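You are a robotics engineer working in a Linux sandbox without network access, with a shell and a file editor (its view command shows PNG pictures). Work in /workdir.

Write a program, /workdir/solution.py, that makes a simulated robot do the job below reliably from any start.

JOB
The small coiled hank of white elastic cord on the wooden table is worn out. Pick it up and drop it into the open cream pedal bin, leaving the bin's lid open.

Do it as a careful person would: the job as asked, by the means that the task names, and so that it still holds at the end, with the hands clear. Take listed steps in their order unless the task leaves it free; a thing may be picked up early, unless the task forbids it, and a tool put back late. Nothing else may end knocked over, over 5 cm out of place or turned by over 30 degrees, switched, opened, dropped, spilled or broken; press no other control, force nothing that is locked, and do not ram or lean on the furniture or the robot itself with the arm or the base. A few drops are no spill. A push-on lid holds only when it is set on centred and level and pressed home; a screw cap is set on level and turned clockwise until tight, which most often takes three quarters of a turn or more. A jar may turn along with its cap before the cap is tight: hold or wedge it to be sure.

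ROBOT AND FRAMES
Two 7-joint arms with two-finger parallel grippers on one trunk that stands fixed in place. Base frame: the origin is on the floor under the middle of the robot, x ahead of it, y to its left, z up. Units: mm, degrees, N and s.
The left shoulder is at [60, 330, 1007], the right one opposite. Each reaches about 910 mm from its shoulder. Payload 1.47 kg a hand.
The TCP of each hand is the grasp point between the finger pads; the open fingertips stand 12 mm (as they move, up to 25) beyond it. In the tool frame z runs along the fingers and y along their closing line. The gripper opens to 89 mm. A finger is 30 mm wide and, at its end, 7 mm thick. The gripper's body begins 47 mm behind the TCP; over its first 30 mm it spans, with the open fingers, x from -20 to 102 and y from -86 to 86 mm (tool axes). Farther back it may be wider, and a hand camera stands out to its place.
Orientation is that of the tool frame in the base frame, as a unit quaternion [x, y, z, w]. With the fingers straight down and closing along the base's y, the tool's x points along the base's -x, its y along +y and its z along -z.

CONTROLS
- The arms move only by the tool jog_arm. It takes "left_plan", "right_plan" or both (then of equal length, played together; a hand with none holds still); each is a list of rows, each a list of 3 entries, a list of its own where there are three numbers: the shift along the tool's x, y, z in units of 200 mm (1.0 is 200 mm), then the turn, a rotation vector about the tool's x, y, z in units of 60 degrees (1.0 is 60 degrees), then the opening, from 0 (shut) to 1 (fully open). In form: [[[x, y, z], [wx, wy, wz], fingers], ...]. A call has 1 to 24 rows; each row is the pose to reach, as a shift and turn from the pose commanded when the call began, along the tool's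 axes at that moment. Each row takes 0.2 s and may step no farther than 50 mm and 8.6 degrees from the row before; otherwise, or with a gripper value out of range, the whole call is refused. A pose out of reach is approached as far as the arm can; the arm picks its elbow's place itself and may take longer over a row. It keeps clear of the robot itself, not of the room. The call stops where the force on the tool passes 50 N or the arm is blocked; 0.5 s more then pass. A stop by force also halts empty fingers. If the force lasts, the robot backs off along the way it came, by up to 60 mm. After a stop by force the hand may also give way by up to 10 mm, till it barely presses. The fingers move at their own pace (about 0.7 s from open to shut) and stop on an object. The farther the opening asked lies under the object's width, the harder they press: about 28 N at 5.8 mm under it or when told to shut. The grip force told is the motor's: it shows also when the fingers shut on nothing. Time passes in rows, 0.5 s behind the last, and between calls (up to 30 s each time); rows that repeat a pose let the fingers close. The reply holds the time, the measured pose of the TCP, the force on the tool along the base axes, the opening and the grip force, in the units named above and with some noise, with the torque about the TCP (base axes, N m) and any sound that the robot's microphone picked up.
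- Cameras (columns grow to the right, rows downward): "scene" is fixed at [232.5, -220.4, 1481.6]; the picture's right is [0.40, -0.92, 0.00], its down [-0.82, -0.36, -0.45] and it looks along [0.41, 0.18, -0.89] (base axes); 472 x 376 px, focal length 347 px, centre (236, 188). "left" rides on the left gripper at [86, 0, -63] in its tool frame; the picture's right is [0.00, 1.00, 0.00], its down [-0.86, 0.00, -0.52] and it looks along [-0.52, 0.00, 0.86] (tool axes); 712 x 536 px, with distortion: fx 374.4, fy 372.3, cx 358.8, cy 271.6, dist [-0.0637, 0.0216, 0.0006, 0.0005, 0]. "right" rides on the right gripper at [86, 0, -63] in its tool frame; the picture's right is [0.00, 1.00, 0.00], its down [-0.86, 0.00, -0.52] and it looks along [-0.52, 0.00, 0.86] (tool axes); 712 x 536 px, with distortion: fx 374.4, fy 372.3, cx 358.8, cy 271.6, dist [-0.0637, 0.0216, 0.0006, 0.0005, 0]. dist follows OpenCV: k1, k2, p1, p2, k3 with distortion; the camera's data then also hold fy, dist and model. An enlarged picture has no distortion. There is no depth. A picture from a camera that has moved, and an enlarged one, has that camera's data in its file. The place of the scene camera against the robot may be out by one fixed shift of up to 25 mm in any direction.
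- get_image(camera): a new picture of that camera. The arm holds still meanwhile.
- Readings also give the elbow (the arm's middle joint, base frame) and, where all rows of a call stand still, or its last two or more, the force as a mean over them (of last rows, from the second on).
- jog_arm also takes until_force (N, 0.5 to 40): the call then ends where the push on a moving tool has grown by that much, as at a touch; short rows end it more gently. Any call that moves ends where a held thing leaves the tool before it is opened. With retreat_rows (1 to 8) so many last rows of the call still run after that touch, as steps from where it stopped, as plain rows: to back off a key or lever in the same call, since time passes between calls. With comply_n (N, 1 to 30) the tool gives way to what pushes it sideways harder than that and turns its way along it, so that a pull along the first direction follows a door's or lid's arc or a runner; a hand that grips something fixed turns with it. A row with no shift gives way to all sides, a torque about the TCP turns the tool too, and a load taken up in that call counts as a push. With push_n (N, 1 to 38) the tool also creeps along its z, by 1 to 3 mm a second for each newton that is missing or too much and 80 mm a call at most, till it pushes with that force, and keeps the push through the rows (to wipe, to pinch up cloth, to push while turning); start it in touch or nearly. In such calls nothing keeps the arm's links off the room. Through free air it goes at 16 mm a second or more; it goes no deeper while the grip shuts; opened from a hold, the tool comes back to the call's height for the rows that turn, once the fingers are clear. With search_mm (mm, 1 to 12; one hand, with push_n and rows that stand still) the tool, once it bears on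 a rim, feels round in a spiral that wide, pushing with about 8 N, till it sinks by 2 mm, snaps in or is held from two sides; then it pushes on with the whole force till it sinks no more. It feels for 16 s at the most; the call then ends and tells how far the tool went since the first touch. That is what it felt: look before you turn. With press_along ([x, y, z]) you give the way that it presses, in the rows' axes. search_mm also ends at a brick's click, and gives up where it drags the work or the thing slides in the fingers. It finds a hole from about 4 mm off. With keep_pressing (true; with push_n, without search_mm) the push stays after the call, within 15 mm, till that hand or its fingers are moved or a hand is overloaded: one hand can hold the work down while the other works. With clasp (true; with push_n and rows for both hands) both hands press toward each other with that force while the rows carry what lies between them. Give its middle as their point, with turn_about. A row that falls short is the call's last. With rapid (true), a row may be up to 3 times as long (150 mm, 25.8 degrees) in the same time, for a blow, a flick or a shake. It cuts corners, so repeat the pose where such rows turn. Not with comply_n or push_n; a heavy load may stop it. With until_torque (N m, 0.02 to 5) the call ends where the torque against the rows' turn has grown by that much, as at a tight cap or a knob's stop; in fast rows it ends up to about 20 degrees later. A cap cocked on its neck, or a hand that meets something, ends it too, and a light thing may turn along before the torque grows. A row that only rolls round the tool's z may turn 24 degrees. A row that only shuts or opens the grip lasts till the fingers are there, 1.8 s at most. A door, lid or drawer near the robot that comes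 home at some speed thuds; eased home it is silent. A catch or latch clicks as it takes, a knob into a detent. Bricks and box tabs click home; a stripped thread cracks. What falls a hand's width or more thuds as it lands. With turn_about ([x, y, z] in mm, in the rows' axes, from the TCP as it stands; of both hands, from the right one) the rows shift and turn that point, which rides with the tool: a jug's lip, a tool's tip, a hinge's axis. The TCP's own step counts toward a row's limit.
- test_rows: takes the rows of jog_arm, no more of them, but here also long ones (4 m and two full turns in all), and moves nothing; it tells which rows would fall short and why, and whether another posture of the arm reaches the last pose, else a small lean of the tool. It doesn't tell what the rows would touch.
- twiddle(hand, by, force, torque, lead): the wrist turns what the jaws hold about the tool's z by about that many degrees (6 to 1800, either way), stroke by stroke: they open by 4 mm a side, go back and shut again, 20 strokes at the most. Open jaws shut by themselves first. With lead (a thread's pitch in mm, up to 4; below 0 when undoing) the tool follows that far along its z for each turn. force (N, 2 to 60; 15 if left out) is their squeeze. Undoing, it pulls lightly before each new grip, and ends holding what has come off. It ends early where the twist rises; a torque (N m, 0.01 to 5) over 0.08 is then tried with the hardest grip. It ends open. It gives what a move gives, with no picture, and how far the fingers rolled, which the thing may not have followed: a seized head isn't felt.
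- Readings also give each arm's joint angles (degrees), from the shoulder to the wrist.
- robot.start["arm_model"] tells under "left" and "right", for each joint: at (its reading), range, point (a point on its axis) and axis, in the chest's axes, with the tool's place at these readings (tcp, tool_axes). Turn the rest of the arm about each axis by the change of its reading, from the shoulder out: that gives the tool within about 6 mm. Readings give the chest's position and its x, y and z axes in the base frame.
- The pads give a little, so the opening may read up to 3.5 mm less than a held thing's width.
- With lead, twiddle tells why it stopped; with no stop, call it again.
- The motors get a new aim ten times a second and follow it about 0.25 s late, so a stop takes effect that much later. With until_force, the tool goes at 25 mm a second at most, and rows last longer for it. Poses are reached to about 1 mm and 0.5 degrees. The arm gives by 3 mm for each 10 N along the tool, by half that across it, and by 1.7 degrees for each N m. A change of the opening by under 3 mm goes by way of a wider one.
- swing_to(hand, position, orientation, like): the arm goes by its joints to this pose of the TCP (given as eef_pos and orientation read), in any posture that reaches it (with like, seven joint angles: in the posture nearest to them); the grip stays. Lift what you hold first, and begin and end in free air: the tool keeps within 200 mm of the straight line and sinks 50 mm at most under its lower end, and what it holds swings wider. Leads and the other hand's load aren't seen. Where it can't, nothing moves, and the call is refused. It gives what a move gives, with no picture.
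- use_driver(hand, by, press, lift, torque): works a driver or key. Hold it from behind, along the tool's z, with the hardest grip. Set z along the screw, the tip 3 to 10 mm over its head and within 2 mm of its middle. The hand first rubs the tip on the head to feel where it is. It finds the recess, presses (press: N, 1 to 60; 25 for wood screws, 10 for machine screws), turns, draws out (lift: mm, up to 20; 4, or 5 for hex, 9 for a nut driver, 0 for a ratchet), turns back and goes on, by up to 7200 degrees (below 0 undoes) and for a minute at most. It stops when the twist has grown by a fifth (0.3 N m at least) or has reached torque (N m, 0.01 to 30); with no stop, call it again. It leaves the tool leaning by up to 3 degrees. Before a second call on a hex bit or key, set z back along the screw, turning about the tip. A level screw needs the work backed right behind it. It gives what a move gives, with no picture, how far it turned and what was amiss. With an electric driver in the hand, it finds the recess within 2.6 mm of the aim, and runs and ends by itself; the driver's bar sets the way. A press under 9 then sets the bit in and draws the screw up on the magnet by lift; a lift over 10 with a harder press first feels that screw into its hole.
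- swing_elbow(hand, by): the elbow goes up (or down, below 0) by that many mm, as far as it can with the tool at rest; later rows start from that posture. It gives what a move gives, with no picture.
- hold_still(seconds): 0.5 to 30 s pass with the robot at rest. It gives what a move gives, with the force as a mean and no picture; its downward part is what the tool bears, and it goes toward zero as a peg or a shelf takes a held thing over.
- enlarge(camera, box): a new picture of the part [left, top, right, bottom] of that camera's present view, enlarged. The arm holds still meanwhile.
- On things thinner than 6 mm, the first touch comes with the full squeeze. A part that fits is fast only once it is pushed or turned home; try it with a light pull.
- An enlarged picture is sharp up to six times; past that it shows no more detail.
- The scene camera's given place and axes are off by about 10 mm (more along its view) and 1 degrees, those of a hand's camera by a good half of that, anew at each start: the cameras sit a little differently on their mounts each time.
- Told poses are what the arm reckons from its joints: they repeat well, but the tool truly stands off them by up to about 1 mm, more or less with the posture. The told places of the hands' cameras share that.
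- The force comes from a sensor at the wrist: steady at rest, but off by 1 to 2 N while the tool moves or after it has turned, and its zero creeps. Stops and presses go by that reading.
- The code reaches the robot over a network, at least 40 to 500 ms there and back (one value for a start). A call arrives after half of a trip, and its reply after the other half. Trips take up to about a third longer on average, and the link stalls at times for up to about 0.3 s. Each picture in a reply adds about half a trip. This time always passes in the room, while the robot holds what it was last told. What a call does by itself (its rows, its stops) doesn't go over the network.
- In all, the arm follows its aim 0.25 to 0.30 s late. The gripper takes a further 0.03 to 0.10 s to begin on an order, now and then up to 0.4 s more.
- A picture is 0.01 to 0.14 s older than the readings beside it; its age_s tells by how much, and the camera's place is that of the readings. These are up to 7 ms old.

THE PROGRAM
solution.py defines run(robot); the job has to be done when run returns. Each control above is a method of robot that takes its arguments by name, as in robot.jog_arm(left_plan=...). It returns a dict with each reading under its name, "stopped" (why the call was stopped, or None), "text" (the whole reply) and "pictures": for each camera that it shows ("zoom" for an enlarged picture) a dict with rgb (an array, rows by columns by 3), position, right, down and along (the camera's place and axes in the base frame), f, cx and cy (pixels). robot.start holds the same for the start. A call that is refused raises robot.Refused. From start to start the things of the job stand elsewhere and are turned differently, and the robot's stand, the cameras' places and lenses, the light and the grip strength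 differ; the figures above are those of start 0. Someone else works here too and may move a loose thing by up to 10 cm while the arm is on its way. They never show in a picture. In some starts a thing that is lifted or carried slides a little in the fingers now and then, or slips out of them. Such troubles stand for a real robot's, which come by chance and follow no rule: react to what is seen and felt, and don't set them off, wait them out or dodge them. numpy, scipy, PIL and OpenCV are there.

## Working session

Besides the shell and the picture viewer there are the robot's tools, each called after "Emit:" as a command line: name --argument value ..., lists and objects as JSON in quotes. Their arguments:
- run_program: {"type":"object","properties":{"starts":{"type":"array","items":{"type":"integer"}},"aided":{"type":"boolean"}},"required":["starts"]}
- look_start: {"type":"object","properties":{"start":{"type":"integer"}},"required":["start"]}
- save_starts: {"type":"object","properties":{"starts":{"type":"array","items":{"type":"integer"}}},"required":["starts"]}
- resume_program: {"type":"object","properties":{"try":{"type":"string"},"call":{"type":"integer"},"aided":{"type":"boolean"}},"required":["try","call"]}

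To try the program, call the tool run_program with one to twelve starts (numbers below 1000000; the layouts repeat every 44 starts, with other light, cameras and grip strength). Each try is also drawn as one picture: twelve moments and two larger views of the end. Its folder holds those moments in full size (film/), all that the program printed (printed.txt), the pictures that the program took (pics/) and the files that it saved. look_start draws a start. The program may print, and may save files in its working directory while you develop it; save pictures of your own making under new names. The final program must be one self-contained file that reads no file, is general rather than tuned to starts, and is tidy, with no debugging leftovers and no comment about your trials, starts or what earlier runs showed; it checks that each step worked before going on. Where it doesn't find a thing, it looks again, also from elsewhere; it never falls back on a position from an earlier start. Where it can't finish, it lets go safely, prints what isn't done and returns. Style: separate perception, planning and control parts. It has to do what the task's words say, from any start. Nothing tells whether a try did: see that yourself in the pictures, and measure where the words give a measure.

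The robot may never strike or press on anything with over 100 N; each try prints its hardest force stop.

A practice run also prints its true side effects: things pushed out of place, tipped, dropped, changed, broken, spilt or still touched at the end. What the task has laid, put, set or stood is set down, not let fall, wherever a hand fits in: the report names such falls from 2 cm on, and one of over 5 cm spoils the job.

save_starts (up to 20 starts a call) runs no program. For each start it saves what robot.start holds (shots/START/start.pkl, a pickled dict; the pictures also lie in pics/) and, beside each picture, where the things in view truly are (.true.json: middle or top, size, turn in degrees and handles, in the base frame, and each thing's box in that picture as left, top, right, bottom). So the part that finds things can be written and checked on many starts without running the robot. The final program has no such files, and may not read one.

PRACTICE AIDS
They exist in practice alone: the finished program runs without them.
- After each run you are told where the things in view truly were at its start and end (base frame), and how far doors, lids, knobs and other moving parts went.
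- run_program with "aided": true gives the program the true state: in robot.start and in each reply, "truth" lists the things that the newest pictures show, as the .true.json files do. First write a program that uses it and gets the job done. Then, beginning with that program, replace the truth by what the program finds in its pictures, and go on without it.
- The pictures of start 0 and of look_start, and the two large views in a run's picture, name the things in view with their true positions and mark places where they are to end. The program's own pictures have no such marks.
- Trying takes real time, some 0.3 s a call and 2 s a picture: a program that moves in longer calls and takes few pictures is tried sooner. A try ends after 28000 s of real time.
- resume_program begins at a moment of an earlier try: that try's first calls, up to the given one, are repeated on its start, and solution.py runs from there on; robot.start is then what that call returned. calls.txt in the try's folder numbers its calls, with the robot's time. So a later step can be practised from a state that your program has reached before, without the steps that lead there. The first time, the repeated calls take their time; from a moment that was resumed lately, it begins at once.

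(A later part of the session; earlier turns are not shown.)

```bash
cd /workdir && cat src/0_head.py src/a_view.py src/b_stereo.py src/e_terrain.py
```

```text
"""Pick up the hank of elastic cord and drop it into the open pedal bin.

One hand pinches the hank by its rim and, still over the table, lays it between the level pads of the other hand.
That hand carries it across the floor and tips it into the bin from low above the mouth.

Perception finds the hank, the bin and the relief of the room in the pictures. Planning chooses the hands, the grasp,
the place of the handover and the way to the bin. Control moves the arms and checks every step.
Lengths are in mm and angles in degrees, in the robot's base frame unless said otherwise.
"""
from dataclasses import dataclass, replace
from functools import partial
from itertools import product

import cv2
import numpy as np
from scipy import ndimage
from scipy.spatial import cKDTree
from scipy.spatial.transform import Rotation

# The hank lying flat, about its middle: a loop and a cut tail, tied by a pink band.
HANK_OUTLINE = np.array([
    (-14.6, -6.1), (-2.5, -11.9), (-2.9, -6.7), (-2.2, 0.5), (2.5, -2.9), (7.9, -4.6), (10.6, -3.7), (14.6, 4.6),
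    (13.0, 8.0), (8.9, 10.6), (4.0, 11.9), (-0.8, 10.9), (-2.8, 7.7), (-5.3, 6.2), (-5.3, 3.5), (-9.8, 1.1)])
HANK_BAND = np.array([-2.5, 3.8])
HANK_THICKNESS = 7.0
LEAST_SCORES = np.array([(0.1, 0.58), (0.2, 0.45), (0.36, 0.37)])  # of the outline's fit, by the band's strength
TAIL_NORMAL = 62.0  # closing along this direction lays one pad flat on the cut tail

BIN_RADIUS = 125.0
BIN_HEIGHT = 345.0
BIN_BOTTOM = 25.0
LID_OFFSET = 148.0  # from the bin's axis to the middle of the upright lid
LID_LEVEL = 474.0
USUAL_TABLE_HEIGHT = 750.0  # only aims the first look

SHOULDERS = {"left": np.array([60.0, 330.0, 1007.0]), "right": np.array([60.0, -330.0, 1007.0])}
SIDES = {"left": 1, "right": -1}
FULL_GAP = 88.9
OPEN_GAP = 55.0
FINGER_WIDTH = 30.0
TIP_OPEN = 22.3  # fingertips beyond the TCP at OPEN_GAP
TIP_SHUT = 25.4  # and when shut on the hank
UP = np.array([0.0, 0.0, 1.0])


# ------------------------------------------------------------------------------------------------ geometry

def wrap(angle, period=360.0):
    return (angle + period / 2) % period - period / 2


def level(angle):
    """Horizontal unit vectors at these angles from the x axis."""
    angle = np.radians(angle)
    return np.stack([np.cos(angle), np.sin(angle), np.zeros_like(angle)], -1)


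def bearing(origin, target):
    offset = np.asarray(target) - origin
    return np.degrees(np.arctan2(offset[..., 1], offset[..., 0]))


def span(a, b):
    """Horizontal distance."""
    return np.linalg.norm(np.asarray(a)[..., :2] - np.asarray(b)[..., :2], axis=-1)


def at_height(point, z):
    return np.array([point[0], point[1], z], float)


def tip_beyond(gap):
    """How far the fingertips stand beyond the TCP at this gap."""
    return np.interp(gap, (25, OPEN_GAP, 71, FULL_GAP), (TIP_SHUT, TIP_OPEN, 18.5, 12.3))


def level_grid(centre, half, step):
    """A square of points on the level of `centre`, with x along the columns and y along the rows."""
    offsets = np.arange(-round(half / step), round(half / step) + 1) * step
    x, y = np.meshgrid(centre[0] + offsets, centre[1] + offsets)
    return np.stack([x, y, np.full(x.shape, float(centre[2]))], -1)


@dataclass
class Frame:
    """An origin and its axes, as columns; that of a tool has the TCP as its origin."""
    origin: np.ndarray
    axes: np.ndarray

    @property
    def inverse(self):
        return Frame(-self.origin @ self.axes, self.axes.T)

    def carry(self, points):
        return self.origin + np.asarray(points, float) @ self.axes.T

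    def then(self, inner):
        return Frame(self.carry(inner.origin), self.axes @ inner.axes)


@dataclass
class Pose:
    """A tool pose, or an array of them.

    The fingers end at `tip` when shut and lean from straight down by `tilt` toward `heading`. Without a `roll` about
    their own direction they close along a level line and the camera is on the side of the heading.
    """
    tip: np.ndarray
    heading: float
    tilt: float
    roll: float = 0.0

    @property
    def axes(self):
        ahead, tilt, roll = level(self.heading), np.radians(self.tilt)[..., None], np.radians(self.roll)
        x, z = ahead * np.cos(tilt) + UP * np.sin(tilt), ahead * np.sin(tilt) - UP * np.cos(tilt)
        x = x * np.cos(roll) + np.cross(z, x) * np.sin(roll)
        return np.stack([x, np.cross(z, x), z], -1)

    @property
    def frame(self):
        return Frame(self.tip - TIP_SHUT * self.axes[..., 2], self.axes)

    def raised(self, by):
        return replace(self, tip=self.tip + by * UP)

    def withdrawn(self, by):
        """The pose this far back along the fingers."""
        return replace(self, tip=self.tip - by * self.axes[..., 2])


# ---------------------------------------------------------------------------------------------- perception

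class View:
    """A picture with its camera. A hand camera's view also has the tool's frame, its gap and its mounting error."""

    def __init__(self, picture, tool=None, gap=OPEN_GAP, shift=(0.0, 0.0, 0.0)):
        self.rgb = np.ascontiguousarray(picture["rgb"])
        self.axes = np.array([picture["right"], picture["down"], picture["along"]], float)
        self.frame = Frame(np.array(picture["position"], float), self.axes.T)  # as told
        self.focal = np.array([picture["f"], picture.get("fy", picture["f"])], float)
        self.centre = np.array([picture["cx"], picture["cy"]], float)
        self.dist = np.array(picture.get("dist", np.zeros(5)), float)
        self.size = np.array(self.rgb.shape[1::-1])
        self.tool, self.gap, self.shift = tool, gap, np.array(shift, float)

    @property
    def origin(self):
        return self.frame.carry(self.shift)

    def project(self, points):
        """Pixels of base-frame points, far outside the picture for those behind or beside the lens."""
        local = (np.asarray(points, float) - self.origin) @ self.axes.T
        depth = np.maximum(local[..., 2], 0.2 * np.hypot(local[..., 0], local[..., 1]) + 1e-6)
        x, y = local[..., 0] / depth, local[..., 1] / depth
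        r2 = np.minimum(x * x + y * y, 2)  # the lens model holds only within the picture
        k1, k2, p1, p2, k3 = self.dist
        gain = 1 + r2 * (k1 + r2 * (k2 + r2 * k3))
        u = x * gain + 2 * p1 * x * y + p2 * (r2 + 2 * x * x)
        v = y * gain + 2 * p2 * x * y + p1 * (r2 + 2 * y * y)
        return np.stack([u, v], -1) * self.focal + self.centre

    def sample(self, image, points):
        """Values of an image of this view at a two-dimensional array of base-frame points."""
        return cv2.remap(image, self.project(points).astype(np.float32), None, cv2.INTER_LINEAR,
                         borderMode=cv2.BORDER_REPLICATE)

    def colours(self, points):
        return self.sample(self.rgb.astype(np.float32), points)

    def shows(self, points, margin=1.5):
        """Which of a two-dimensional array of points lie in the picture and not behind the camera's own hand."""
        mask = np.zeros(self.rgb.shape[:2], np.uint8)
        mask[2:-2, 2:-2] = 255
        if self.tool is not None:
            inner, half = self.gap / 2 - margin, FINGER_WIDTH / 2 + margin
            end = tip_beyond(self.gap) + margin
            section = [(inner, end), (inner + 8 + 2 * margin, end), (inner + 16 + 2 * margin, -6),
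                       (inner + 45, -30), (inner, -30)]
            fingers = [[(x, side * y, z) for x in (half, -half) for y, z in section] for side in (1, -1)]
            palm = [(x, y, z) for x in (-20, 22 + margin) for y in (-75, 75) for z in (-44, -60)]
            for part in (*fingers, palm):
                cv2.fillConvexPoly(mask, cv2.convexHull(self.project(self.tool.carry(part)).astype(np.int32)), 0)
        return self.sample(mask, points) == 255


def mounting_error(views):
    """How far a hand camera sits from its told place, along the picture's axes, or None if that isn't clear.

    It is the shift that best lays the outline of the opened fingertips on their dark image in these views.
    """
    view = views[-1]
    brightest = np.max([np.log(other.rgb.mean(2, dtype=np.float32) + 10) for other in views], axis=0)
    brightest = cv2.GaussianBlur(brightest, (0, 0), 1.0)
    pad, back, front = OPEN_GAP / 2, OPEN_GAP / 2 + 7.5, 12.0
    edges = np.array([((x, pad, TIP_OPEN - 0.5), (0, -1, 0)) for x in np.linspace(-11, 9, 6)]
                     + [((front, y, TIP_OPEN), (0.7, 0, 0.7)) for y in np.linspace(pad + 2.5, back - 1, 6)]
                     + [((front, back, z), (0, 1, 0)) for z in np.linspace(TIP_OPEN - 11, TIP_OPEN - 2, 4)])
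    points, outward = np.concatenate([edges, edges * (1, -1, 1)]).transpose(1, 0, 2)
    shift, contrast = np.zeros(3), 0.0
    for reach, step, depth in ((18, 1.2, 1.2), (1.5, 0.25, 0.6)):
        offsets = np.arange(-reach, reach + step / 2, step)
        shifts = shift + np.stack(np.meshgrid(offsets, offsets, offsets), -1).reshape(-1, 3)
        moved = ((shifts - view.shift) @ view.axes)[:, None]
        outside, inside = (view.sample(brightest, view.tool.carry(points + way * outward) - moved)
                           for way in (depth, -depth))
        contrasts = np.minimum(outside - inside, 1.3).mean(1)
        shift, contrast = shifts[contrasts.argmax()], contrasts.max()
    return shift if contrast > 0.3 else None


def stereo_points(first, second):
    """Surface points from two views of a hand camera that moved to its right between them."""
    base = np.linalg.norm(second.origin - first.origin)
    right = (second.origin - first.origin) / base
    down = np.cross(first.axes[2], right)
    down /= np.linalg.norm(down)
    focal, (width, height), reach = first.focal[0], first.size, 144
    u, v = np.meshgrid(np.arange(width + reach, dtype=np.float32), np.arange(height, dtype=np.float32))
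    rays = np.stack([u - reach - width / 2, v - height / 2, np.full_like(u, focal)], -1) / focal
    rays = rays @ np.array([right, down, np.cross(right, down)])
    pair = [cv2.GaussianBlur(view.colours(view.origin + rays), (0, 0), 0.8) for view in (first, second)]
    matcher = cv2.StereoSGBM_create(0, reach, 7, P1=600, P2=5000, disp12MaxDiff=1, preFilterCap=31, uniquenessRatio=12,
                                    speckleWindowSize=250, speckleRange=1, mode=cv2.STEREO_SGBM_MODE_HH)
    disparity = matcher.compute(*(image.astype(np.uint8) for image in pair)).astype(np.float32) / 16
    points = first.origin + rays * (focal * base / np.maximum(disparity, 1))[..., None]

    # Blank surfaces match anywhere, so only sizeable patches of matches whose fine detail agrees are kept.
    a, b = (grey - cv2.GaussianBlur(grey, (0, 0), 4) for grey in (image.mean(2) for image in pair))
    b = cv2.remap(b, u - disparity, v, cv2.INTER_LINEAR)
    ab, aa, bb = (cv2.blur(product, (13, 13)) for product in (a * b, a * a, b * b))
    sound = (ab > 0.6 * np.sqrt(np.abs(aa * bb))) & first.shows(points, margin=3) & second.shows(points, margin=3)
    patches, _ = cv2.filterSpeckles((16 * disparity * sound).astype(np.int16), 0, 400, 32)
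    return points[patches > 16 * 4]


def hank_on_ground(view, points, around):
    """The hank in a view from above, at the height that the surface points give to the ground round it, or None."""
    hank = find_hank(view, around, 400)
    if hank is None:
        return None
    points = points[(span(points, hank.centre) < 100) & (np.abs(points[:, 2] - around[2]) < 80)]
    heights = points[span(points, hank.centre) < 40, 2]
    if len(heights) < 100:
        return None
    hank = find_hank(view, at_height(hank.centre, np.median(heights) + HANK_THICKNESS / 2), 60)
    return hank and replace(hank, surroundings=points)


def table_plane(points, height):
    """Slopes and offset of the bare table top near this height, or None if the points show too little of it."""
    flat = points[np.abs(points[:, 2] - height) < 30][::7]
    if len(flat) < 4000:
        return None
    terms = np.c_[flat[:, :2], np.ones(len(flat))]
    errors = flat[:, 2] - np.percentile(flat[:, 2], 25)
    for tolerance in (5, 4, 3, 3, 2):
        close = np.abs(errors) < tolerance
        plane = np.linalg.lstsq(terms[close], flat[close, 2], rcond=None)[0]
        errors = flat[:, 2] - terms @ plane
    return plane


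def table_level(points, hank):
    """Height of the bare table top at the hank, which may lie higher, on something else."""
    plane = table_plane(points, hank.ground)
    return hank.ground if plane is None else float(hank.centre[:2] @ plane[:2] + plane[2])


def levelled(points, table_height):
    """The points, set so that the table top is level and at this height if they show enough of it."""
    plane = table_plane(points, table_height)
    return points if plane is None else points + (table_height - points[:, :2] @ plane[:2] - plane[2])[:, None] * UP


class Terrain:
    """A height map of the room in front of the robot; everything counts as solid down to the floor."""
    CELL = 10.0
    CORNER = np.array([0.0, -1000.0])
    SHAPE = (140, 200)
    OWN_TRUNK = 210.0  # what lies behind this x is the robot itself
    OWN_BEAM = (140.0, 460.0, 740.0)  # that the arms stand on: its front, half its width and its top
    BRINK = 100.0  # a hank that slips nearer than this to the table's edge may bounce off it

    def __init__(self, clouds, bin_, table_height):
        self.bin, self.tight_spot = bin_, None
        self.cells = np.stack([*(np.indices(self.SHAPE) * self.CELL + self.CORNER[:, None, None]),
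                               np.full(self.SHAPE, table_height)], -1)
        self.top = np.zeros(self.SHAPE)
        self.bare = np.zeros(self.SHAPE, bool)
        for points in clouds:
            self._add(levelled(points[points[:, 0] > self.OWN_TRUNK], table_height), table_height)
        self.table = self._convex_part(np.abs(self.top - table_height) < 25)
        self.top[self.table] = np.maximum(self.top[self.table], table_height)
        self.bare = ndimage.binary_closing(self.bare, iterations=3) & self.table & (self.top < table_height + 8)
        # Blank furniture shows only here and there, so what rises from the floor counts as taller than the table.
        risen = (self.top > 100) & (self.top < table_height - 100) & (self.depth_in(~self.table) > 60)
        self.top[ndimage.binary_opening(risen)] = table_height + 100
        front, half_width, height = self.OWN_BEAM
        self.top[(self.cells[..., 0] <= front) & (np.abs(self.cells[..., 1]) <= half_width)] = height
        for edge in (bin_.rim, bin_.lid_edge):
            np.maximum.at(self.top, self.index(edge), edge[:, 2])
        self._sphere_floors = {}

    def index(self, points):
        cells = np.round((np.asarray(points)[..., :2] - self.CORNER) / self.CELL).astype(int)
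        return tuple(np.clip(cells[..., axis], 0, self.SHAPE[axis] - 1) for axis in (0, 1))

    def _add(self, points, table_height):
        """Enter one cloud, apart from the bin, whose shape is known."""
        points = points[(span(points, self.bin.centre) > 220) | (points[:, 2] > LID_LEVEL + BIN_RADIUS + 50)]
        cell = np.ravel_multi_index(self.index(points), self.SHAPE)
        order = np.lexsort((-points[:, 2], cell))
        cells, first, count = np.unique(cell[order], return_index=True, return_counts=True)
        cells, tops = cells[count > 8], points[order[first[count > 8] + 8], 2]
        self.top.flat[cells] = np.maximum(self.top.flat[cells], tops)
        self.bare.flat[cells] |= np.abs(tops - table_height) < 5

    def _convex_part(self, mask):
        labels, count = ndimage.label(ndimage.binary_opening(mask))
        hull = np.zeros(self.SHAPE, np.uint8)
        if count:
            largest = labels == 1 + np.bincount(labels.ravel())[1:].argmax()
            cv2.fillConvexPoly(hull, cv2.convexHull(cv2.findNonZero(largest.astype(np.uint8))), 1)
        return hull > 0

    def _lowest_centres(self, radius):
        if radius not in self._sphere_floors:
            reach = int(radius / self.CELL)
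            squares = radius ** 2 - (self.CELL ** 2 * (np.indices((2 * reach + 1,) * 2) - reach) ** 2).sum(0)
            self._sphere_floors[radius] = ndimage.grey_dilation(self.top, footprint=squares > 0,
                                                                structure=np.sqrt(np.abs(squares)))
        return self._sphere_floors[radius]

    def clears(self, spheres):
        """Where all these spheres stay off everything; round the tight spot they give up most of their margin."""
        verdicts = []
        for centres, radius in spheres:
            cells, heights = self.index(centres), centres[..., 2]
            clear = heights > self._lowest_centres(radius)[cells]
            if self.tight_spot is not None:
                clear |= (span(centres, self.tight_spot) < 100) & (heights > self._lowest_centres(radius - 15)[cells])
            verdicts.append(clear)
        return np.all(verdicts, axis=0)

    def depth_in(self, region):
        return ndimage.distance_transform_edt(region) * self.CELL

    def slip_risk(self):
        """How bad it is if the hank slips above each cell: harmless on bare table or in the bin, worst on the floor."""
        risk = np.interp(self.depth_in(self.table), (10, 50, self.BRINK), (1.0, 0.35, 0.06))
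        risk += self.table * np.interp(self.depth_in(self.bare | ~self.table), (20, 60), (0.2, 0))
        return np.where(span(self.cells, self.bin.centre) < BIN_RADIUS - 30, 0.06, risk)
```

```bash
cd /workdir && cat src/p_plan.py
```

```text
# ------------------------------------------------------------------------------------------------ planning

WRIST_BEHIND_TIP = 272.0
WRIST_OFFSET = 76.0  # of the wrist joint from the tool's axis
WRIST_REACH = (230.0, 647.0)  # from the shoulder
UPPER_ARM, FOREARM = 297.7, 351.2
FOREARM_CRANK = 12.75  # its last part runs this much steeper than the line from the elbow
MOST_TWIST = 125.0  # of the heading against the arm's own direction

# Spheres round the hand, with a margin: middle from the fingertips along the tool's axes, and radius.
FINGER_SPHERE = ((0, 0, -25), 35)
HAND_SPHERES = [((0, 30, -75), 40), ((0, -30, -75), 40), ((86, 0, -91), 55), ((50, 0, -125), 55),
                ((0, 0, -135), 65), ((0, 0, -205), 85), ((0, 0, -WRIST_BEHIND_TIP), 85)]
# Round wrist and forearm: middle from the wrist joint toward the shoulder and outward, and radius.
WRIST_SPHERES = [(0, 0, 90), (0, 55, 80), (80, 55, 75), (80, 0, 85), (160, 25, 90), (240, 0, 90)]

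HEADINGS, TILTS = np.meshgrid(np.arange(-204, 205, 6.0), np.arange(-30, 56, 5.0), indexing="ij")
TURN_COSTS = 0.004 * np.hypot(*(np.indices((3, 3)) - 1))
# How poorly the hank sits between the pads, by the angle of their closing line from the tail's normal.
SEAT_COSTS = np.array([(-90, 3.4), (-75, 4.2), (-60, 4.2), (-44, 2.6), (-28, 1.0), (-12, 0.15), (0, 0.0), (12, 0.3),
                       (30, 1.3), (45, 2.6), (58, 2.1), (76, 2.1), (90, 3.4)])
# How far behind the hank's outermost points the lowest corner of the pads is set, by their tilt.
CORNER_LEADS = np.array([(0, 12.0), (5, 7.0), (15, 3.5), (30, 1.5), (55, -1.0)])
# How poor it is to let the hank go at this height: it should land softly.
FALL_COSTS = np.array([(380, 0.0), (520, 0.15), (615, 0.6), (660, 2.0), (700, 5.0), (800, 8.0)])
# How poor it is to hand it over this far inside the table's edge, over which it might bounce.
BRINK_COSTS = np.array([(0, 2.8), (30, 1.7), (60, 0.85), (100, 0.3), (170, 0.0)])
WORTH_SEEKING = 0.4  # a search ends when it can't gain more than this
RELAY_COST = 1.0
DIRECT_COST = 6.0  # of crossing the floor with the hank merely pinched by its rim
NEVER = 1e6

STRIDE = 44.0
CAREFUL_STRIDE = 30.0
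GROUND_CLEARANCE = 1.5  # of the fingertips before they feel for the ground
CARRY_HEIGHT = 45.0  # and while they hover or carry
LOW_CARRY_HEIGHT = 30.0  # where the way is free: the shorter a fall, the less the hank bounces
LOOK_HEIGHT = 1075.0  # of the fingertips, above all that stands in the room
LOWEST_RELEASE = BIN_HEIGHT + 35

TRAY_HEADINGS = np.arange(-132, 133, 6.0)
SEAT_HEIGHT = 70.0  # of the pad that the hank is laid on, above the table
SEAT_DEPTH = 18.0  # of the hank's middle behind the end of that pad
GIVING_HEIGHT = 14.5  # of the hank's middle above that pad when it is let go
GIVING_BACKOFF = 18.0  # of the giving hand along its fingers while that pad comes or goes
GIVING_TILT = -30.0  # leans the giving hand away from the other one's upper finger
TIPPING_ROLL = 170.0  # of a level hand whose pads stand about upright

WORK_MIDDLE, WORK_RADIUS = np.array([650.0, 0.0, 0.0]), 800.0
SEARCH_PLACES = [np.array([x, y, 0.0]) for y in (150, -250, 550) for x in (750, 450)]


@dataclass
class Handover:
    """One hand lays the hank on the lower pad of the other, which is held level like a tray.

    Between level pads it stays put even when it slides, so it crosses the floor safely.
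    """
    entry: Pose  # where the taking hand swings in
    approach: list  # from where it stands by to the tray pose; it ends in step with the giving hand's poses
    shutting: Pose  # where it shuts, clear of the giving hand
    carry: list  # from the tray pose to low over the bin


@dataclass
class Plan:
    """Poses from above the hank to the handover, to above a spot on the table for a relay, or to low over the bin."""
    hand: str
    poses: list
    cost: float
    next_hand: str = None
    handover: Handover = None


def unit(vectors):
    return vectors / np.linalg.norm(vectors, axis=-1, keepdims=True)


def cheapest(costs):
    return np.unravel_index(costs.argmin(), costs.shape)


def wrist_joint(hand, pose):
    """Its place, and the direction along its axis in which the forearm bulges."""
    along, behind = pose.axes[..., 2], pose.withdrawn(WRIST_BEHIND_TIP).tip
    axis = unit(np.cross(along, SHOULDERS[hand] - behind))
    return behind + WRIST_OFFSET * np.cross(axis, along), SIDES[hand] * axis


def stretch(hand, pose):
    return np.linalg.norm(wrist_joint(hand, pose)[0] - SHOULDERS[hand], axis=-1)


def in_reach(hand, pose, spare=0.0):
    length, twist = stretch(hand, pose), np.abs(pose.heading - bearing(SHOULDERS[hand], pose.tip))
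    return (length > WRIST_REACH[0]) & (length < WRIST_REACH[1] - spare) & (twist < MOST_TWIST)


def hand_spheres(pose, touching=False):
    """Middles and radii of the spheres round the hand; `touching` leaves the fingers out."""
    axes = pose.axes
    return [(pose.tip + axes @ middle, radius) for middle, radius in HAND_SPHERES + [FINGER_SPHERE] * (not touching)]


def open_hand_sphere(pose):
    return pose.withdrawn(75).tip, 90


def hangs_free(hand, pose, terrain, touching=False):
    """Whether the arm reaches this downward pose with its hand and forearm off the room."""
    wrist, outward = wrist_joint(hand, pose)
    inward = unit(SHOULDERS[hand] - wrist)
    spheres = [(wrist + back * inward + aside * outward, radius) for back, aside, radius in WRIST_SPHERES]
    return in_reach(hand, pose) & terrain.clears(spheres + hand_spheres(pose, touching))


def forearm_axis(hand, wrist, crank=FOREARM_CRANK):
    """The direction in which the forearm runs to the wrist joint when the elbow is up."""
    offset = wrist - SHOULDERS[hand]
    length = np.linalg.norm(offset, axis=-1, keepdims=True)
    bend = np.arccos(((FOREARM ** 2 + length ** 2 - UPPER_ARM ** 2) / (2 * FOREARM * length)).clip(-1, 1))
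    pitch = np.arcsin(offset[..., 2:] / length) - bend - np.radians(crank)
    return level(bearing(SHOULDERS[hand], wrist)) * np.cos(pitch) + UP * np.sin(pitch)


def forearm_spheres(hand, wrist, radius=100):
    axis = forearm_axis(hand, wrist)
    return [(wrist - back * axis, radius) for back in (0, 80, 160, 240)]


def arm_spheres(hand, wrist):
    """Spheres round the whole arm, from the wrist joint to the shoulder."""
    elbow = wrist - FOREARM * forearm_axis(hand, wrist, crank=0)
    return forearm_spheres(hand, wrist) + [(centre, 100) for centre in np.linspace(elbow, SHOULDERS[hand], 4)]


def level_wrist(hand, pose):
    """The wrist joint of an arm whose hand points level, with the forearm coming down on it from above."""
    along, behind = pose.axes[..., 2], pose.withdrawn(WRIST_BEHIND_TIP).tip
    wrist = behind + WRIST_OFFSET * UP
    for _ in range(3):
        wrist = behind + WRIST_OFFSET * np.cross(unit(np.cross(forearm_axis(hand, wrist), along)), along)
    return wrist


def level_cost(hand, pose, terrain):
    """Nothing where the arm holds this level pose with room to spare, little where it just can, else NEVER."""
    wrist, shoulder = level_wrist(hand, pose), SHOULDERS[hand]
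    length, aside = np.linalg.norm(wrist - shoulder, axis=-1), np.abs(wrap(pose.heading - bearing(shoulder, wrist)))
    possible = (length > WRIST_REACH[0]) & (length < WRIST_REACH[1] - 20) & (span(wrist, shoulder) > 160)
    possible &= (aside > 25) & (aside < 115) & (span(wrist, SHOULDERS[other(hand)]) > 220)
    possible &= terrain.clears(hand_spheres(pose) + forearm_spheres(hand, wrist))
    return np.where(possible, 0.4 * ~terrain.clears(forearm_spheres(hand, wrist, 140)), NEVER)


def posture(hand, pose):
    """Rough joint angles for the pose, with the elbow up."""
    side = SIDES[hand]
    if not pose.roll:
        direction = bearing(SHOULDERS[hand], pose.frame.origin)
        return np.array([-side * direction, 15, 0, 105, 0, 55, side * wrap(pose.heading - direction)])
    direction = bearing(SHOULDERS[hand], level_wrist(hand, pose))
    inward = np.sign(-side * wrap(pose.heading - direction))
    return np.array([-side * direction, 0, 0, 130, 130 * inward, 60, side * pose.roll + 25 * inward])


def whole_arm(hand, pose):
    """Spheres round the hand and its arm; a level hand is taken to be wide open."""
    if pose.roll:
        return [open_hand_sphere(pose), *hand_spheres(pose), *arm_spheres(hand, level_wrist(hand, pose))]
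    return hand_spheres(pose) + arm_spheres(hand, wrist_joint(hand, pose)[0])


def gap_between(these, those):
    """The least distance between two sets of spheres."""
    return np.min([np.linalg.norm(a - b, axis=-1) - r - s for (a, r), (b, s) in product(these, those)], axis=0)


def strides(*corners):
    """Points along straight legs between the corners, at most one stride apart."""
    points = [corners[0]]
    for a, b in zip(corners, corners[1:]):
        points += list(np.linspace(a, b, int(np.ceil(np.linalg.norm(b - a) / STRIDE - 1e-6)) + 1)[1:])
    return points


def paced(poses, stride):
    """The poses after the first, filled in so that no step is longer than the stride or turns too far."""
    steps = []
    for a, b in zip(poses, poses[1:]):
        angles = np.array([(pose.heading, pose.tilt, pose.roll) for pose in (a, b)])
        length, turn = np.linalg.norm(b.frame.origin - a.frame.origin), np.linalg.norm(angles[1] - angles[0])
        for share in np.linspace(0, 1, int(max(length / stride, turn / 7.9)) + 2)[1:]:
            steps.append(Pose(a.tip + share * (b.tip - a.tip), *(angles[0] + share * (angles[1] - angles[0]))))
    return steps


def in_step(*ways):
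    """The ways, drawn out at their starts so that they end together."""
    return [way[:1] * (max(map(len, ways)) - len(way)) + way for way in ways]


def stacked(poses):
    """One array of poses, which share their roll."""
    return Pose(*map(np.array, zip(*((pose.tip, pose.heading, pose.tilt) for pose in poses))), poses[0].roll)


def cost_off(heading, tilt):
    """A cost for every orientation that grows with its difference from the given one."""
    return np.hypot(HEADINGS - heading, TILTS - tilt)


def plan_course(hand, tips, terrain, start_costs, end_costs, wait_costs):
    """The cheapest way to turn the tool while its tip passes through these points: poses and cost, or (None, NEVER).

    `end_costs[i]` is the cost of ending at point i in each orientation, `wait_costs[i]` that of turning there.
    """
    def after_turn(costs):
        return ndimage.grey_erosion(costs, structure=-TURN_COSTS, mode="constant", cval=NEVER)

    to_go = [np.full(HEADINGS.shape, NEVER)] * (len(tips) + 1)
    for i in reversed(range(len(tips))):
        barred = NEVER * ~hangs_free(hand, Pose(tips[i], HEADINGS, TILTS), terrain)
        cost, last = np.maximum(np.minimum(end_costs[i], after_turn(to_go[i + 1])), barred), None
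        while not np.array_equal(cost, last):
            cost, last = np.maximum(np.minimum(cost, after_turn(cost) + wait_costs[i]), barred), cost
        to_go[i] = cost
    totals = start_costs + to_go[0]
    if totals.min() >= NEVER:
        return None, NEVER
    i, (row, column), poses = 0, cheapest(totals), []
    while True:
        poses.append(Pose(tips[i], HEADINGS[row, column], TILTS[row, column]))
        if np.broadcast_to(end_costs[i], totals.shape)[row, column] <= to_go[i][row, column]:
            return poses, float(totals.min())
        options = np.array([np.pad(cost, 1, constant_values=NEVER)[row:row + 3, column:column + 3] + TURN_COSTS
                            for cost in (to_go[i] + wait_costs[i], to_go[i + 1])])
        advance, down, right = cheapest(options)
        i, row, column = i + advance, row + down - 1, column + right - 1


def plan_travel(hand, start, goal, terrain):
    """Poses that take the hand from one pose to another, steeply at the lower end and turning high up."""
    low, high = sorted((start.tip, goal.tip), key=lambda tip: tip[2])
    for share in (0.7, 0.35, 0.0):
        tips = strides(start.tip, low + share * (high[2] - low[2]) * UP, goal.tip)
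        end_costs = [NEVER] * (len(tips) - 1) + [cost_off(goal.heading, goal.tilt)]
        start_costs = cost_off(start.heading, start.tilt)
        wait_costs = [0.02 + (high[2] - tip[2]) / 5000 for tip in tips]
        poses, cost = plan_course(hand, tips, terrain, start_costs, end_costs, wait_costs)
        if cost < 25:
            return poses[1:-1] + [goal]
    return None


def split_way(poses, here):
    """The poses that were passed on the way here, last first, and those that are still to come."""
    marks = np.array([pose.frame.carry((100, 0, 0)) for pose in [here, *poses]])  # off the axis, so that turns count
    nearest = np.linalg.norm(marks[1:] - marks[0], axis=1).argmin()
    return poses[max(nearest - 1, 0)::-1], poses[nearest + 1:]


def other(hand):
    return next(name for name in SHOULDERS if name != hand)


def nearest_hand(place):
    return min(SHOULDERS, key=lambda hand: span(SHOULDERS[hand], place))


def parking_pose(hand):
    return Pose(np.array([330.0, 600.0 * SIDES[hand], LOOK_HEIGHT]), 45.0 * SIDES[hand], 0.0)


def overhead_pose(hand, target):
    """A pose from which the hand camera looks straight down, as nearly above the target as the arm reaches."""
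    heading = bearing(SHOULDERS[hand], target)
    distances = np.arange(max(span(SHOULDERS[hand], target) - 50, 340), 250, -10)
    tips = (at_height(SHOULDERS[hand] + distance * level(heading), LOOK_HEIGHT) for distance in distances)
    return next(pose for pose in (Pose(tip, heading, 30.0) for tip in tips) if in_reach(hand, pose, spare=44))


def stereo_poses(hand, target):
    pose = overhead_pose(hand, target)
    return [replace(pose, tip=pose.tip + aside * level(pose.heading + 90)) for aside in (30, -30)]


def plan_rise(hand, start, terrain):
    """Poses up to the look height and well within reach: round what is known to stand there, else straight."""
    if start.roll:
        return [replace(start, tip=at_height(start.tip, LOOK_HEIGHT))]
    shoulder = SHOULDERS[hand]
    top = shoulder + min(span(shoulder, start.tip), 480) * level(bearing(shoulder, start.tip))
    way = terrain and plan_travel(hand, start, overhead_pose(hand, top), terrain)
    return way or [replace(start, tip=at_height(top, LOOK_HEIGHT))]


def grasp_pose(hank, heading, tilt):
    """The pose just clear of the ground in which the lowest parts of the pads face the hank's outermost points."""
    ahead, across = level(heading), level(heading + 90)
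    outline = hank.outline - hank.centre
    along, depth = ahead @ outline.T, across @ outline.T
    middle = (depth.max(-1) + depth.min(-1)) / 2
    weights = [np.exp(side * depth / 0.7) for side in (1, -1)]
    contact = sum((weight * along).sum(-1) / weight.sum(-1) for weight in weights) / 2
    corner = contact - np.interp(tilt, *CORNER_LEADS.T)
    pose = Pose(at_height(hank.centre, hank.ground + GROUND_CLEARANCE), heading, tilt)
    offset = middle[..., None] * across + corner[..., None] * ahead + FINGER_WIDTH / 2 * pose.axes[..., 0]
    return replace(pose, tip=pose.tip + offset)


def footing_cost(poses, hank, terrain):
    """How badly the ends of the open fingers would stand on something beside the hank, or off the table."""
    ends = np.array([poses.tip + poses.axes @ (x, y, 0) for x in np.linspace(-18, 18, 7) for y in (-38, -26, 26, 38)])
    steps = np.interp(hank.relief(ends), (4.5, 8, 100), (0, 13, 105))  # low relief is noise; steps get a margin
    overlap = (steps - (ends[..., 2] - hank.ground).clip(min=0)).max(0)
    return 0.4 * overlap.clip(0, 15) + 0.3 * (terrain.top[terrain.index(ends)] < hank.ground - 20).mean(0)


def grasp_costs(hand, hank, terrain, missed=()):
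    """For each orientation: how poorly the pads would hold the hank, NEVER where the hand can't get there."""
    poses = grasp_pose(hank, HEADINGS, TILTS)
    off_tail = wrap(hank.side * (HEADINGS + 90 - hank.yaw) - TAIL_NORMAL, 180)
    costs = np.interp(off_tail, *SEAT_COSTS.T) + footing_cost(poses, hank, terrain)
    costs += 0.7 * (TILTS / 30) ** 2 + np.abs(HEADINGS - bearing(SHOULDERS[hand], hank.centre)) / 500
    for miss in missed:
        costs += (np.abs(wrap(HEADINGS - miss.heading, 180)) < 9) + 0.3 * (np.abs(TILTS - miss.tilt) < 8)
    costs += np.interp(stretch(hand, poses) - WRIST_REACH[1], (-10, 0), (0, 0.5))
    return np.where((TILTS >= 0) & hangs_free(hand, poses, terrain, touching=True), costs, NEVER)


def plan_nudge(hand, hank, terrain):
    """The poses behind and beyond the hank between which the fingers push it toward open table, or None."""
    directions = np.arange(0, 360, 15.0)
    room = terrain.depth_in(terrain.bare)[terrain.index(hank.centre + 60 * level(directions))]
    direction, middle = directions[room.argmax()], grasp_pose(hank, HEADINGS, TILTS)
    ends = [replace(middle, tip=middle.tip + by * level(direction)) for by in (-28, 22)]
    possible = np.all([hangs_free(hand, end, terrain, touching=True) for end in ends], axis=0)
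    if room.max() < 25 or not possible.any():
        return None
    costs = np.abs(TILTS) + np.abs(wrap(HEADINGS + 90 - direction, 180)) / 3
    best = cheapest(np.where(possible, costs, NEVER))
    return [Pose(end.tip[best], HEADINGS[best], TILTS[best]) for end in ends]


def safest_way(start, goal, terrain):
    """Points at the height of `start` along which a slip does the least harm, and the cost of turning at each."""
    risk = terrain.slip_risk()
    options = np.vstack([terrain.cells[terrain.depth_in(terrain.table) >= terrain.BRINK], start])
    shares = np.linspace(0, 1, 30)[:, None, None]
    totals = sum(risk[terrain.index(end + shares * (options - end))].mean(0) * span(options, end)
                 for end in (start, goal))
    corner = options[(totals + 2 * STRIDE * risk[terrain.index(options)]).argmin()]
    tips = strides(start, at_height(corner, start[2]), at_height(goal, start[2]))
    return tips, [0.01 + 0.2 * risk[terrain.index(tip)] for tip in tips]


def drop_points(bin_):
    return np.vstack([bin_.centre, bin_.centre + 45 * level(np.arange(0, 360, 60.0))])


def release_cost(tip, bin_):
    return np.interp(tip[..., 2], *FALL_COSTS.T) + span(tip, bin_.centre) / 150


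def tipped(pose, share=1.0):
    """The level pose rolled, camera downward, until the pads stand upright, or part of that way."""
    return replace(pose, roll=pose.roll + share * (np.copysign(TIPPING_ROLL, pose.roll) - pose.roll))


def plan_carry(hand, start, terrain):
    """The best way for a level hand to rise, run to above the bin and sink low: poses and cost, or (None, NEVER)."""
    shares, best = np.linspace(0, 1, 20)[:, None, None], (None, NEVER)
    for lift in (0, 100, 200):
        top = start.raised(lift)
        over = np.array([[at_height(drop, top.tip[2])] for drop in drop_points(terrain.bin)])
        run = replace(top, tip=top.tip + shares[..., None] * (over - top.tip),
                      heading=top.heading + shares * (TRAY_HEADINGS - top.heading))
        sinks = np.arange(0, top.tip[2] - LOWEST_RELEASE, 25)
        ends = replace(top, tip=over - sinks[:, None, None, None] * UP, heading=TRAY_HEADINGS)
        costs = np.max([level_cost(hand, tipped(ends, share), terrain) for share in (0.5, 1)], axis=0)
        costs += level_cost(hand, run, terrain).max(0) + np.maximum.accumulate(level_cost(hand, ends, terrain))
        costs += release_cost(ends.tip, terrain.bin) + np.abs(TRAY_HEADINGS - top.heading) / 600 + lift / 300
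        if costs.min() < best[1]:
            sink, drop, turn = cheapest(costs)
            arrival = replace(top, tip=over[drop, 0], heading=TRAY_HEADINGS[turn])
            best = [start] * (lift > 0) + [top, arrival, arrival.raised(-sinks[sink])], float(costs.min())
    return best


def tray_poses(seat, heading, roll):
    """The level pose in which the lower pad of the wide open hand lies under this point, and one a little behind."""
    tip = seat + (TIP_SHUT - tip_beyond(FULL_GAP) + SEAT_DEPTH) * level(heading) + FULL_GAP / 2 * UP
    tray = Pose(tip, heading, 90.0, roll)
    return tray, tray.withdrawn(70)


def retreat_pose(hand, giving):
    """Where the giving hand goes when it has let go: well up, and as far toward its shoulder as its reach demands."""
    above = giving.raised(125)
    excess = (stretch(hand, above) - (WRIST_REACH[1] - 25)).clip(min=0)
    return replace(above, tip=above.tip + excess[..., None] * level(bearing(above.tip, SHOULDERS[hand])))


def giving_points(hand, heading, terrain):
    """The points above the table where the hand can lay the hank on a tray that has this heading."""
    seats = terrain.cells[terrain.table] + SEAT_HEIGHT * UP
    farthest = Pose(seats + GIVING_HEIGHT * UP + FINGER_WIDTH / 2 * level(heading), heading, GIVING_TILT)
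    seats = seats[in_reach(hand, farthest.withdrawn(GIVING_BACKOFF), spare=2)]
    giving = Pose(seats + GIVING_HEIGHT * UP, heading, GIVING_TILT)
    return seats[hangs_free(hand, giving, terrain) & hangs_free(hand, retreat_pose(hand, giving), terrain)]


def handover_sites(taker, hank, terrain, failed):
    """For each way of holding the tray, the best point for it: cost, point and poses.

    It lies near the hank and well on the table, where both arms are clear of the room and of each other, and is
    unlike the tray poses that have failed.
    """
    giver, margin = other(taker), terrain.depth_in(terrain.table)
    for heading, roll in product(TRAY_HEADINGS, (90.0, -90.0)):
        seats = giving_points(giver, heading, terrain)
        if not len(seats):
            continue
        giving_arm = arm_spheres(giver, wrist_joint(giver, Pose(seats + GIVING_HEIGHT * UP, heading, GIVING_TILT))[0])
        costs = span(seats, hank.centre) / 900 + np.interp(margin[terrain.index(seats)], *BRINK_COSTS.T)
        costs += sum(2.0 * (span(seats, tray.tip) < 120) for tray in failed if abs(tray.heading - heading) < 20)
        troubles = []
        for pose in tray_poses(seats, heading, roll):
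            gap = gap_between(giving_arm, hand_spheres(pose) + arm_spheres(taker, level_wrist(taker, pose)))
            crowded = np.where(gap > 0, (40 - gap).clip(0) / 100, NEVER)
            troubles.append(level_cost(taker, pose, terrain) + crowded + ~terrain.clears([open_hand_sphere(pose)]))
        costs += np.max(troubles, axis=0)
        if costs.min() < NEVER:
            seat = seats[costs.argmin()]
            yield costs.min(), seat, tray_poses(seat, heading, roll)


def plan_giving(hand, hank, grasps, terrain, seat, heading):
    """The poses from above the hank to where it is let go onto the tray, and their cost; or (None, NEVER)."""
    courses = []
    for height, extra_cost in ((LOW_CARRY_HEIGHT, 0.0), (CARRY_HEIGHT, 0.25)):
        tips, wait_costs = safest_way(at_height(hank.centre, hank.ground + height), seat, terrain)
        climb = strides(tips[-1], tips[-1] + 15 * UP, seat + 2 * GIVING_HEIGHT * UP)[1:]
        wait_costs += [wait_costs[-1] + (tip[2] - tips[-1][2]) / 600 for tip in climb]
        end_costs = [NEVER] * (len(wait_costs) - 1) + [NEVER * (cost_off(heading, GIVING_TILT) > 0)]
        courses.append(plan_course(hand, tips + climb, terrain, grasps + extra_cost, end_costs, wait_costs))
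    poses, cost = min(courses, key=lambda course: course[1])
    if poses:
        grasp = grasp_pose(hank, poses[0].heading, poses[0].tilt)
        held = poses[-1].axes @ ((hank.centre - grasp.tip) @ grasp.axes)
        giving = replace(poses[-1], tip=seat + GIVING_HEIGHT * UP - held)
        poses[-1:] = [giving.withdrawn(GIVING_BACKOFF)] * 3 + [giving]  # the pad comes under it meanwhile
    return poses, cost


def plan_taking(taker, giving, tray, shutting, carry, terrain):
    """The taker's part, or None. It stands by as near as it can, on its way to the bin or else straight behind."""
    slide = [tray, *paced([tray, shutting], CAREFUL_STRIDE)]
    carry, retreat = (slide + paced(way, STRIDE) for way in (carry, [shutting, shutting.withdrawn(260)]))
    for way, last in product((carry, retreat), range(len(slide), len(slide) + 9)):
        approach = way[last::-1] + [tray]
        entry = replace(approach[0], tip=at_height(approach[0].tip, LOOK_HEIGHT))
        apart = in_step(giving[:1] + giving[:-5], approach[:-5])  # before the hands meet
        giving_arm, taking_arm = map(whole_arm, (other(taker), taker), map(stacked, apart))
        gaps = [*gap_between(giving_arm, taking_arm), gap_between(giving_arm, whole_arm(taker, entry))[0]]
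        if min(gaps) > 10 and level_cost(taker, stacked([entry, *approach]), terrain).max() < NEVER:
            return Handover(entry, approach, shutting, carry)
    return None


def plan_handover(giver, hank, grasps, terrain, failed=()):
    """The best way for one hand to pick the hank up and give it to the other, which takes it to the bin."""
    taker, best, to_beat = other(giver), None, NEVER
    for cost, seat, (tray, shutting) in sorted(handover_sites(taker, hank, terrain, failed), key=lambda site: site[0]):
        if cost + grasps.min() + WORTH_SEEKING > to_beat:
            break
        carry, carry_cost = plan_carry(taker, shutting, terrain)
        if cost + carry_cost + grasps.min() >= to_beat:
            continue
        giving, giving_cost = plan_giving(giver, hank, grasps, terrain, seat, tray.heading)
        cost += carry_cost + giving_cost
        if cost < to_beat and (handover := plan_taking(taker, giving, tray, shutting, carry, terrain)):
            best, to_beat = Plan(giver, giving, cost, taker, handover), cost
    return best


def plan_direct(hand, hank, grasps, terrain):
    """The best way for one hand to take the hank to the bin all by itself."""
    start, plans = at_height(hank.centre, hank.ground + CARRY_HEIGHT), []
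    for drop in drop_points(terrain.bin):
        tips, wait_costs = safest_way(start, drop, terrain)
        descent = strides(tips[-1], at_height(drop, LOWEST_RELEASE))[1:]
        end_costs = [NEVER] * len(tips) + [release_cost(tip, terrain.bin) for tip in descent]
        poses, cost = plan_course(hand, tips + descent, terrain, grasps, end_costs, wait_costs + [0.05] * len(descent))
        plans.append(poses and Plan(hand, poses, DIRECT_COST + cost))
    return best_of(plans)


def plan_relay(hand, hank, grasps, terrain, next_hand):
    """The best way to lay the hank on bare table, where the next hand can take it well and hand it over."""
    room, margin = terrain.depth_in(terrain.bare), terrain.depth_in(terrain.table)
    spots, cramped = terrain.cells[room > 50], ((90 - room).clip(0) + 3 * (terrain.BRINK - margin).clip(0))[room > 50]
    if not len(spots):
        return None
    reach_costs = sum(span(spots, SHOULDERS[name]).clip(min=limit) for name, limit in ((next_hand, 600), (hand, 720)))
    spot, first = spots[(reach_costs + 0.3 * span(spots, hank.centre) + cramped).argmin()], cheapest(grasps)
    facing = bearing(SHOULDERS[next_hand], spot)
    moved = Hank(at_height(spot, hank.centre[2]), facing + 90 - hank.side * TAIL_NORMAL, hank.side)
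    tips, wait_costs = safest_way(at_height(hank.centre, hank.ground + CARRY_HEIGHT), spot, terrain)
    askew = np.abs(wrap(hank.yaw + HEADINGS - HEADINGS[first] - moved.yaw, 180))
    end_costs = [NEVER] * (len(tips) - 1) + [askew / 60 + np.abs(TILTS - TILTS[first]) / 10]
    start_costs = np.where(grasps == grasps[first], grasps, NEVER)
    poses, cost = plan_course(hand, tips, terrain, start_costs, end_costs, wait_costs)
    onward = poses and plan_handover(next_hand, moved, grasp_costs(next_hand, moved, terrain), terrain)
    return onward and Plan(hand, poses, RELAY_COST + cost + onward.cost, next_hand)


def best_of(plans):
    return min(filter(None, plans), key=lambda plan: plan.cost, default=None)


def plan_job(hank, terrain, ready_hand, missed, failed, relays):
    """The best plan for the hank as it lies, or None.

    The hand that is already there is preferred. Missed grasps, failed trays and relays count against their like.
    """
    grasps = {hand: grasp_costs(hand, hank, terrain, missed) + 0.15 * (hand != ready_hand) for hand in SHOULDERS}
    planners = [(partial(plan_handover, failed=failed), 0.0, 0.5 * len(failed)), (plan_direct, DIRECT_COST, 0.0)]
    planners += [(partial(plan_relay, next_hand=name), RELAY_COST, 1.5 * (relays + len(failed))) for name in SHOULDERS]
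    best = None
    for (planner, least_cost, penalty), hand in product(planners, sorted(grasps, key=lambda name: grasps[name].min())):
        if grasps[hand].min() + least_cost + penalty < (best.cost if best else NEVER):
            best = best_of([best, planner(hand, hank, grasps[hand] + penalty, terrain)])
    return best
```

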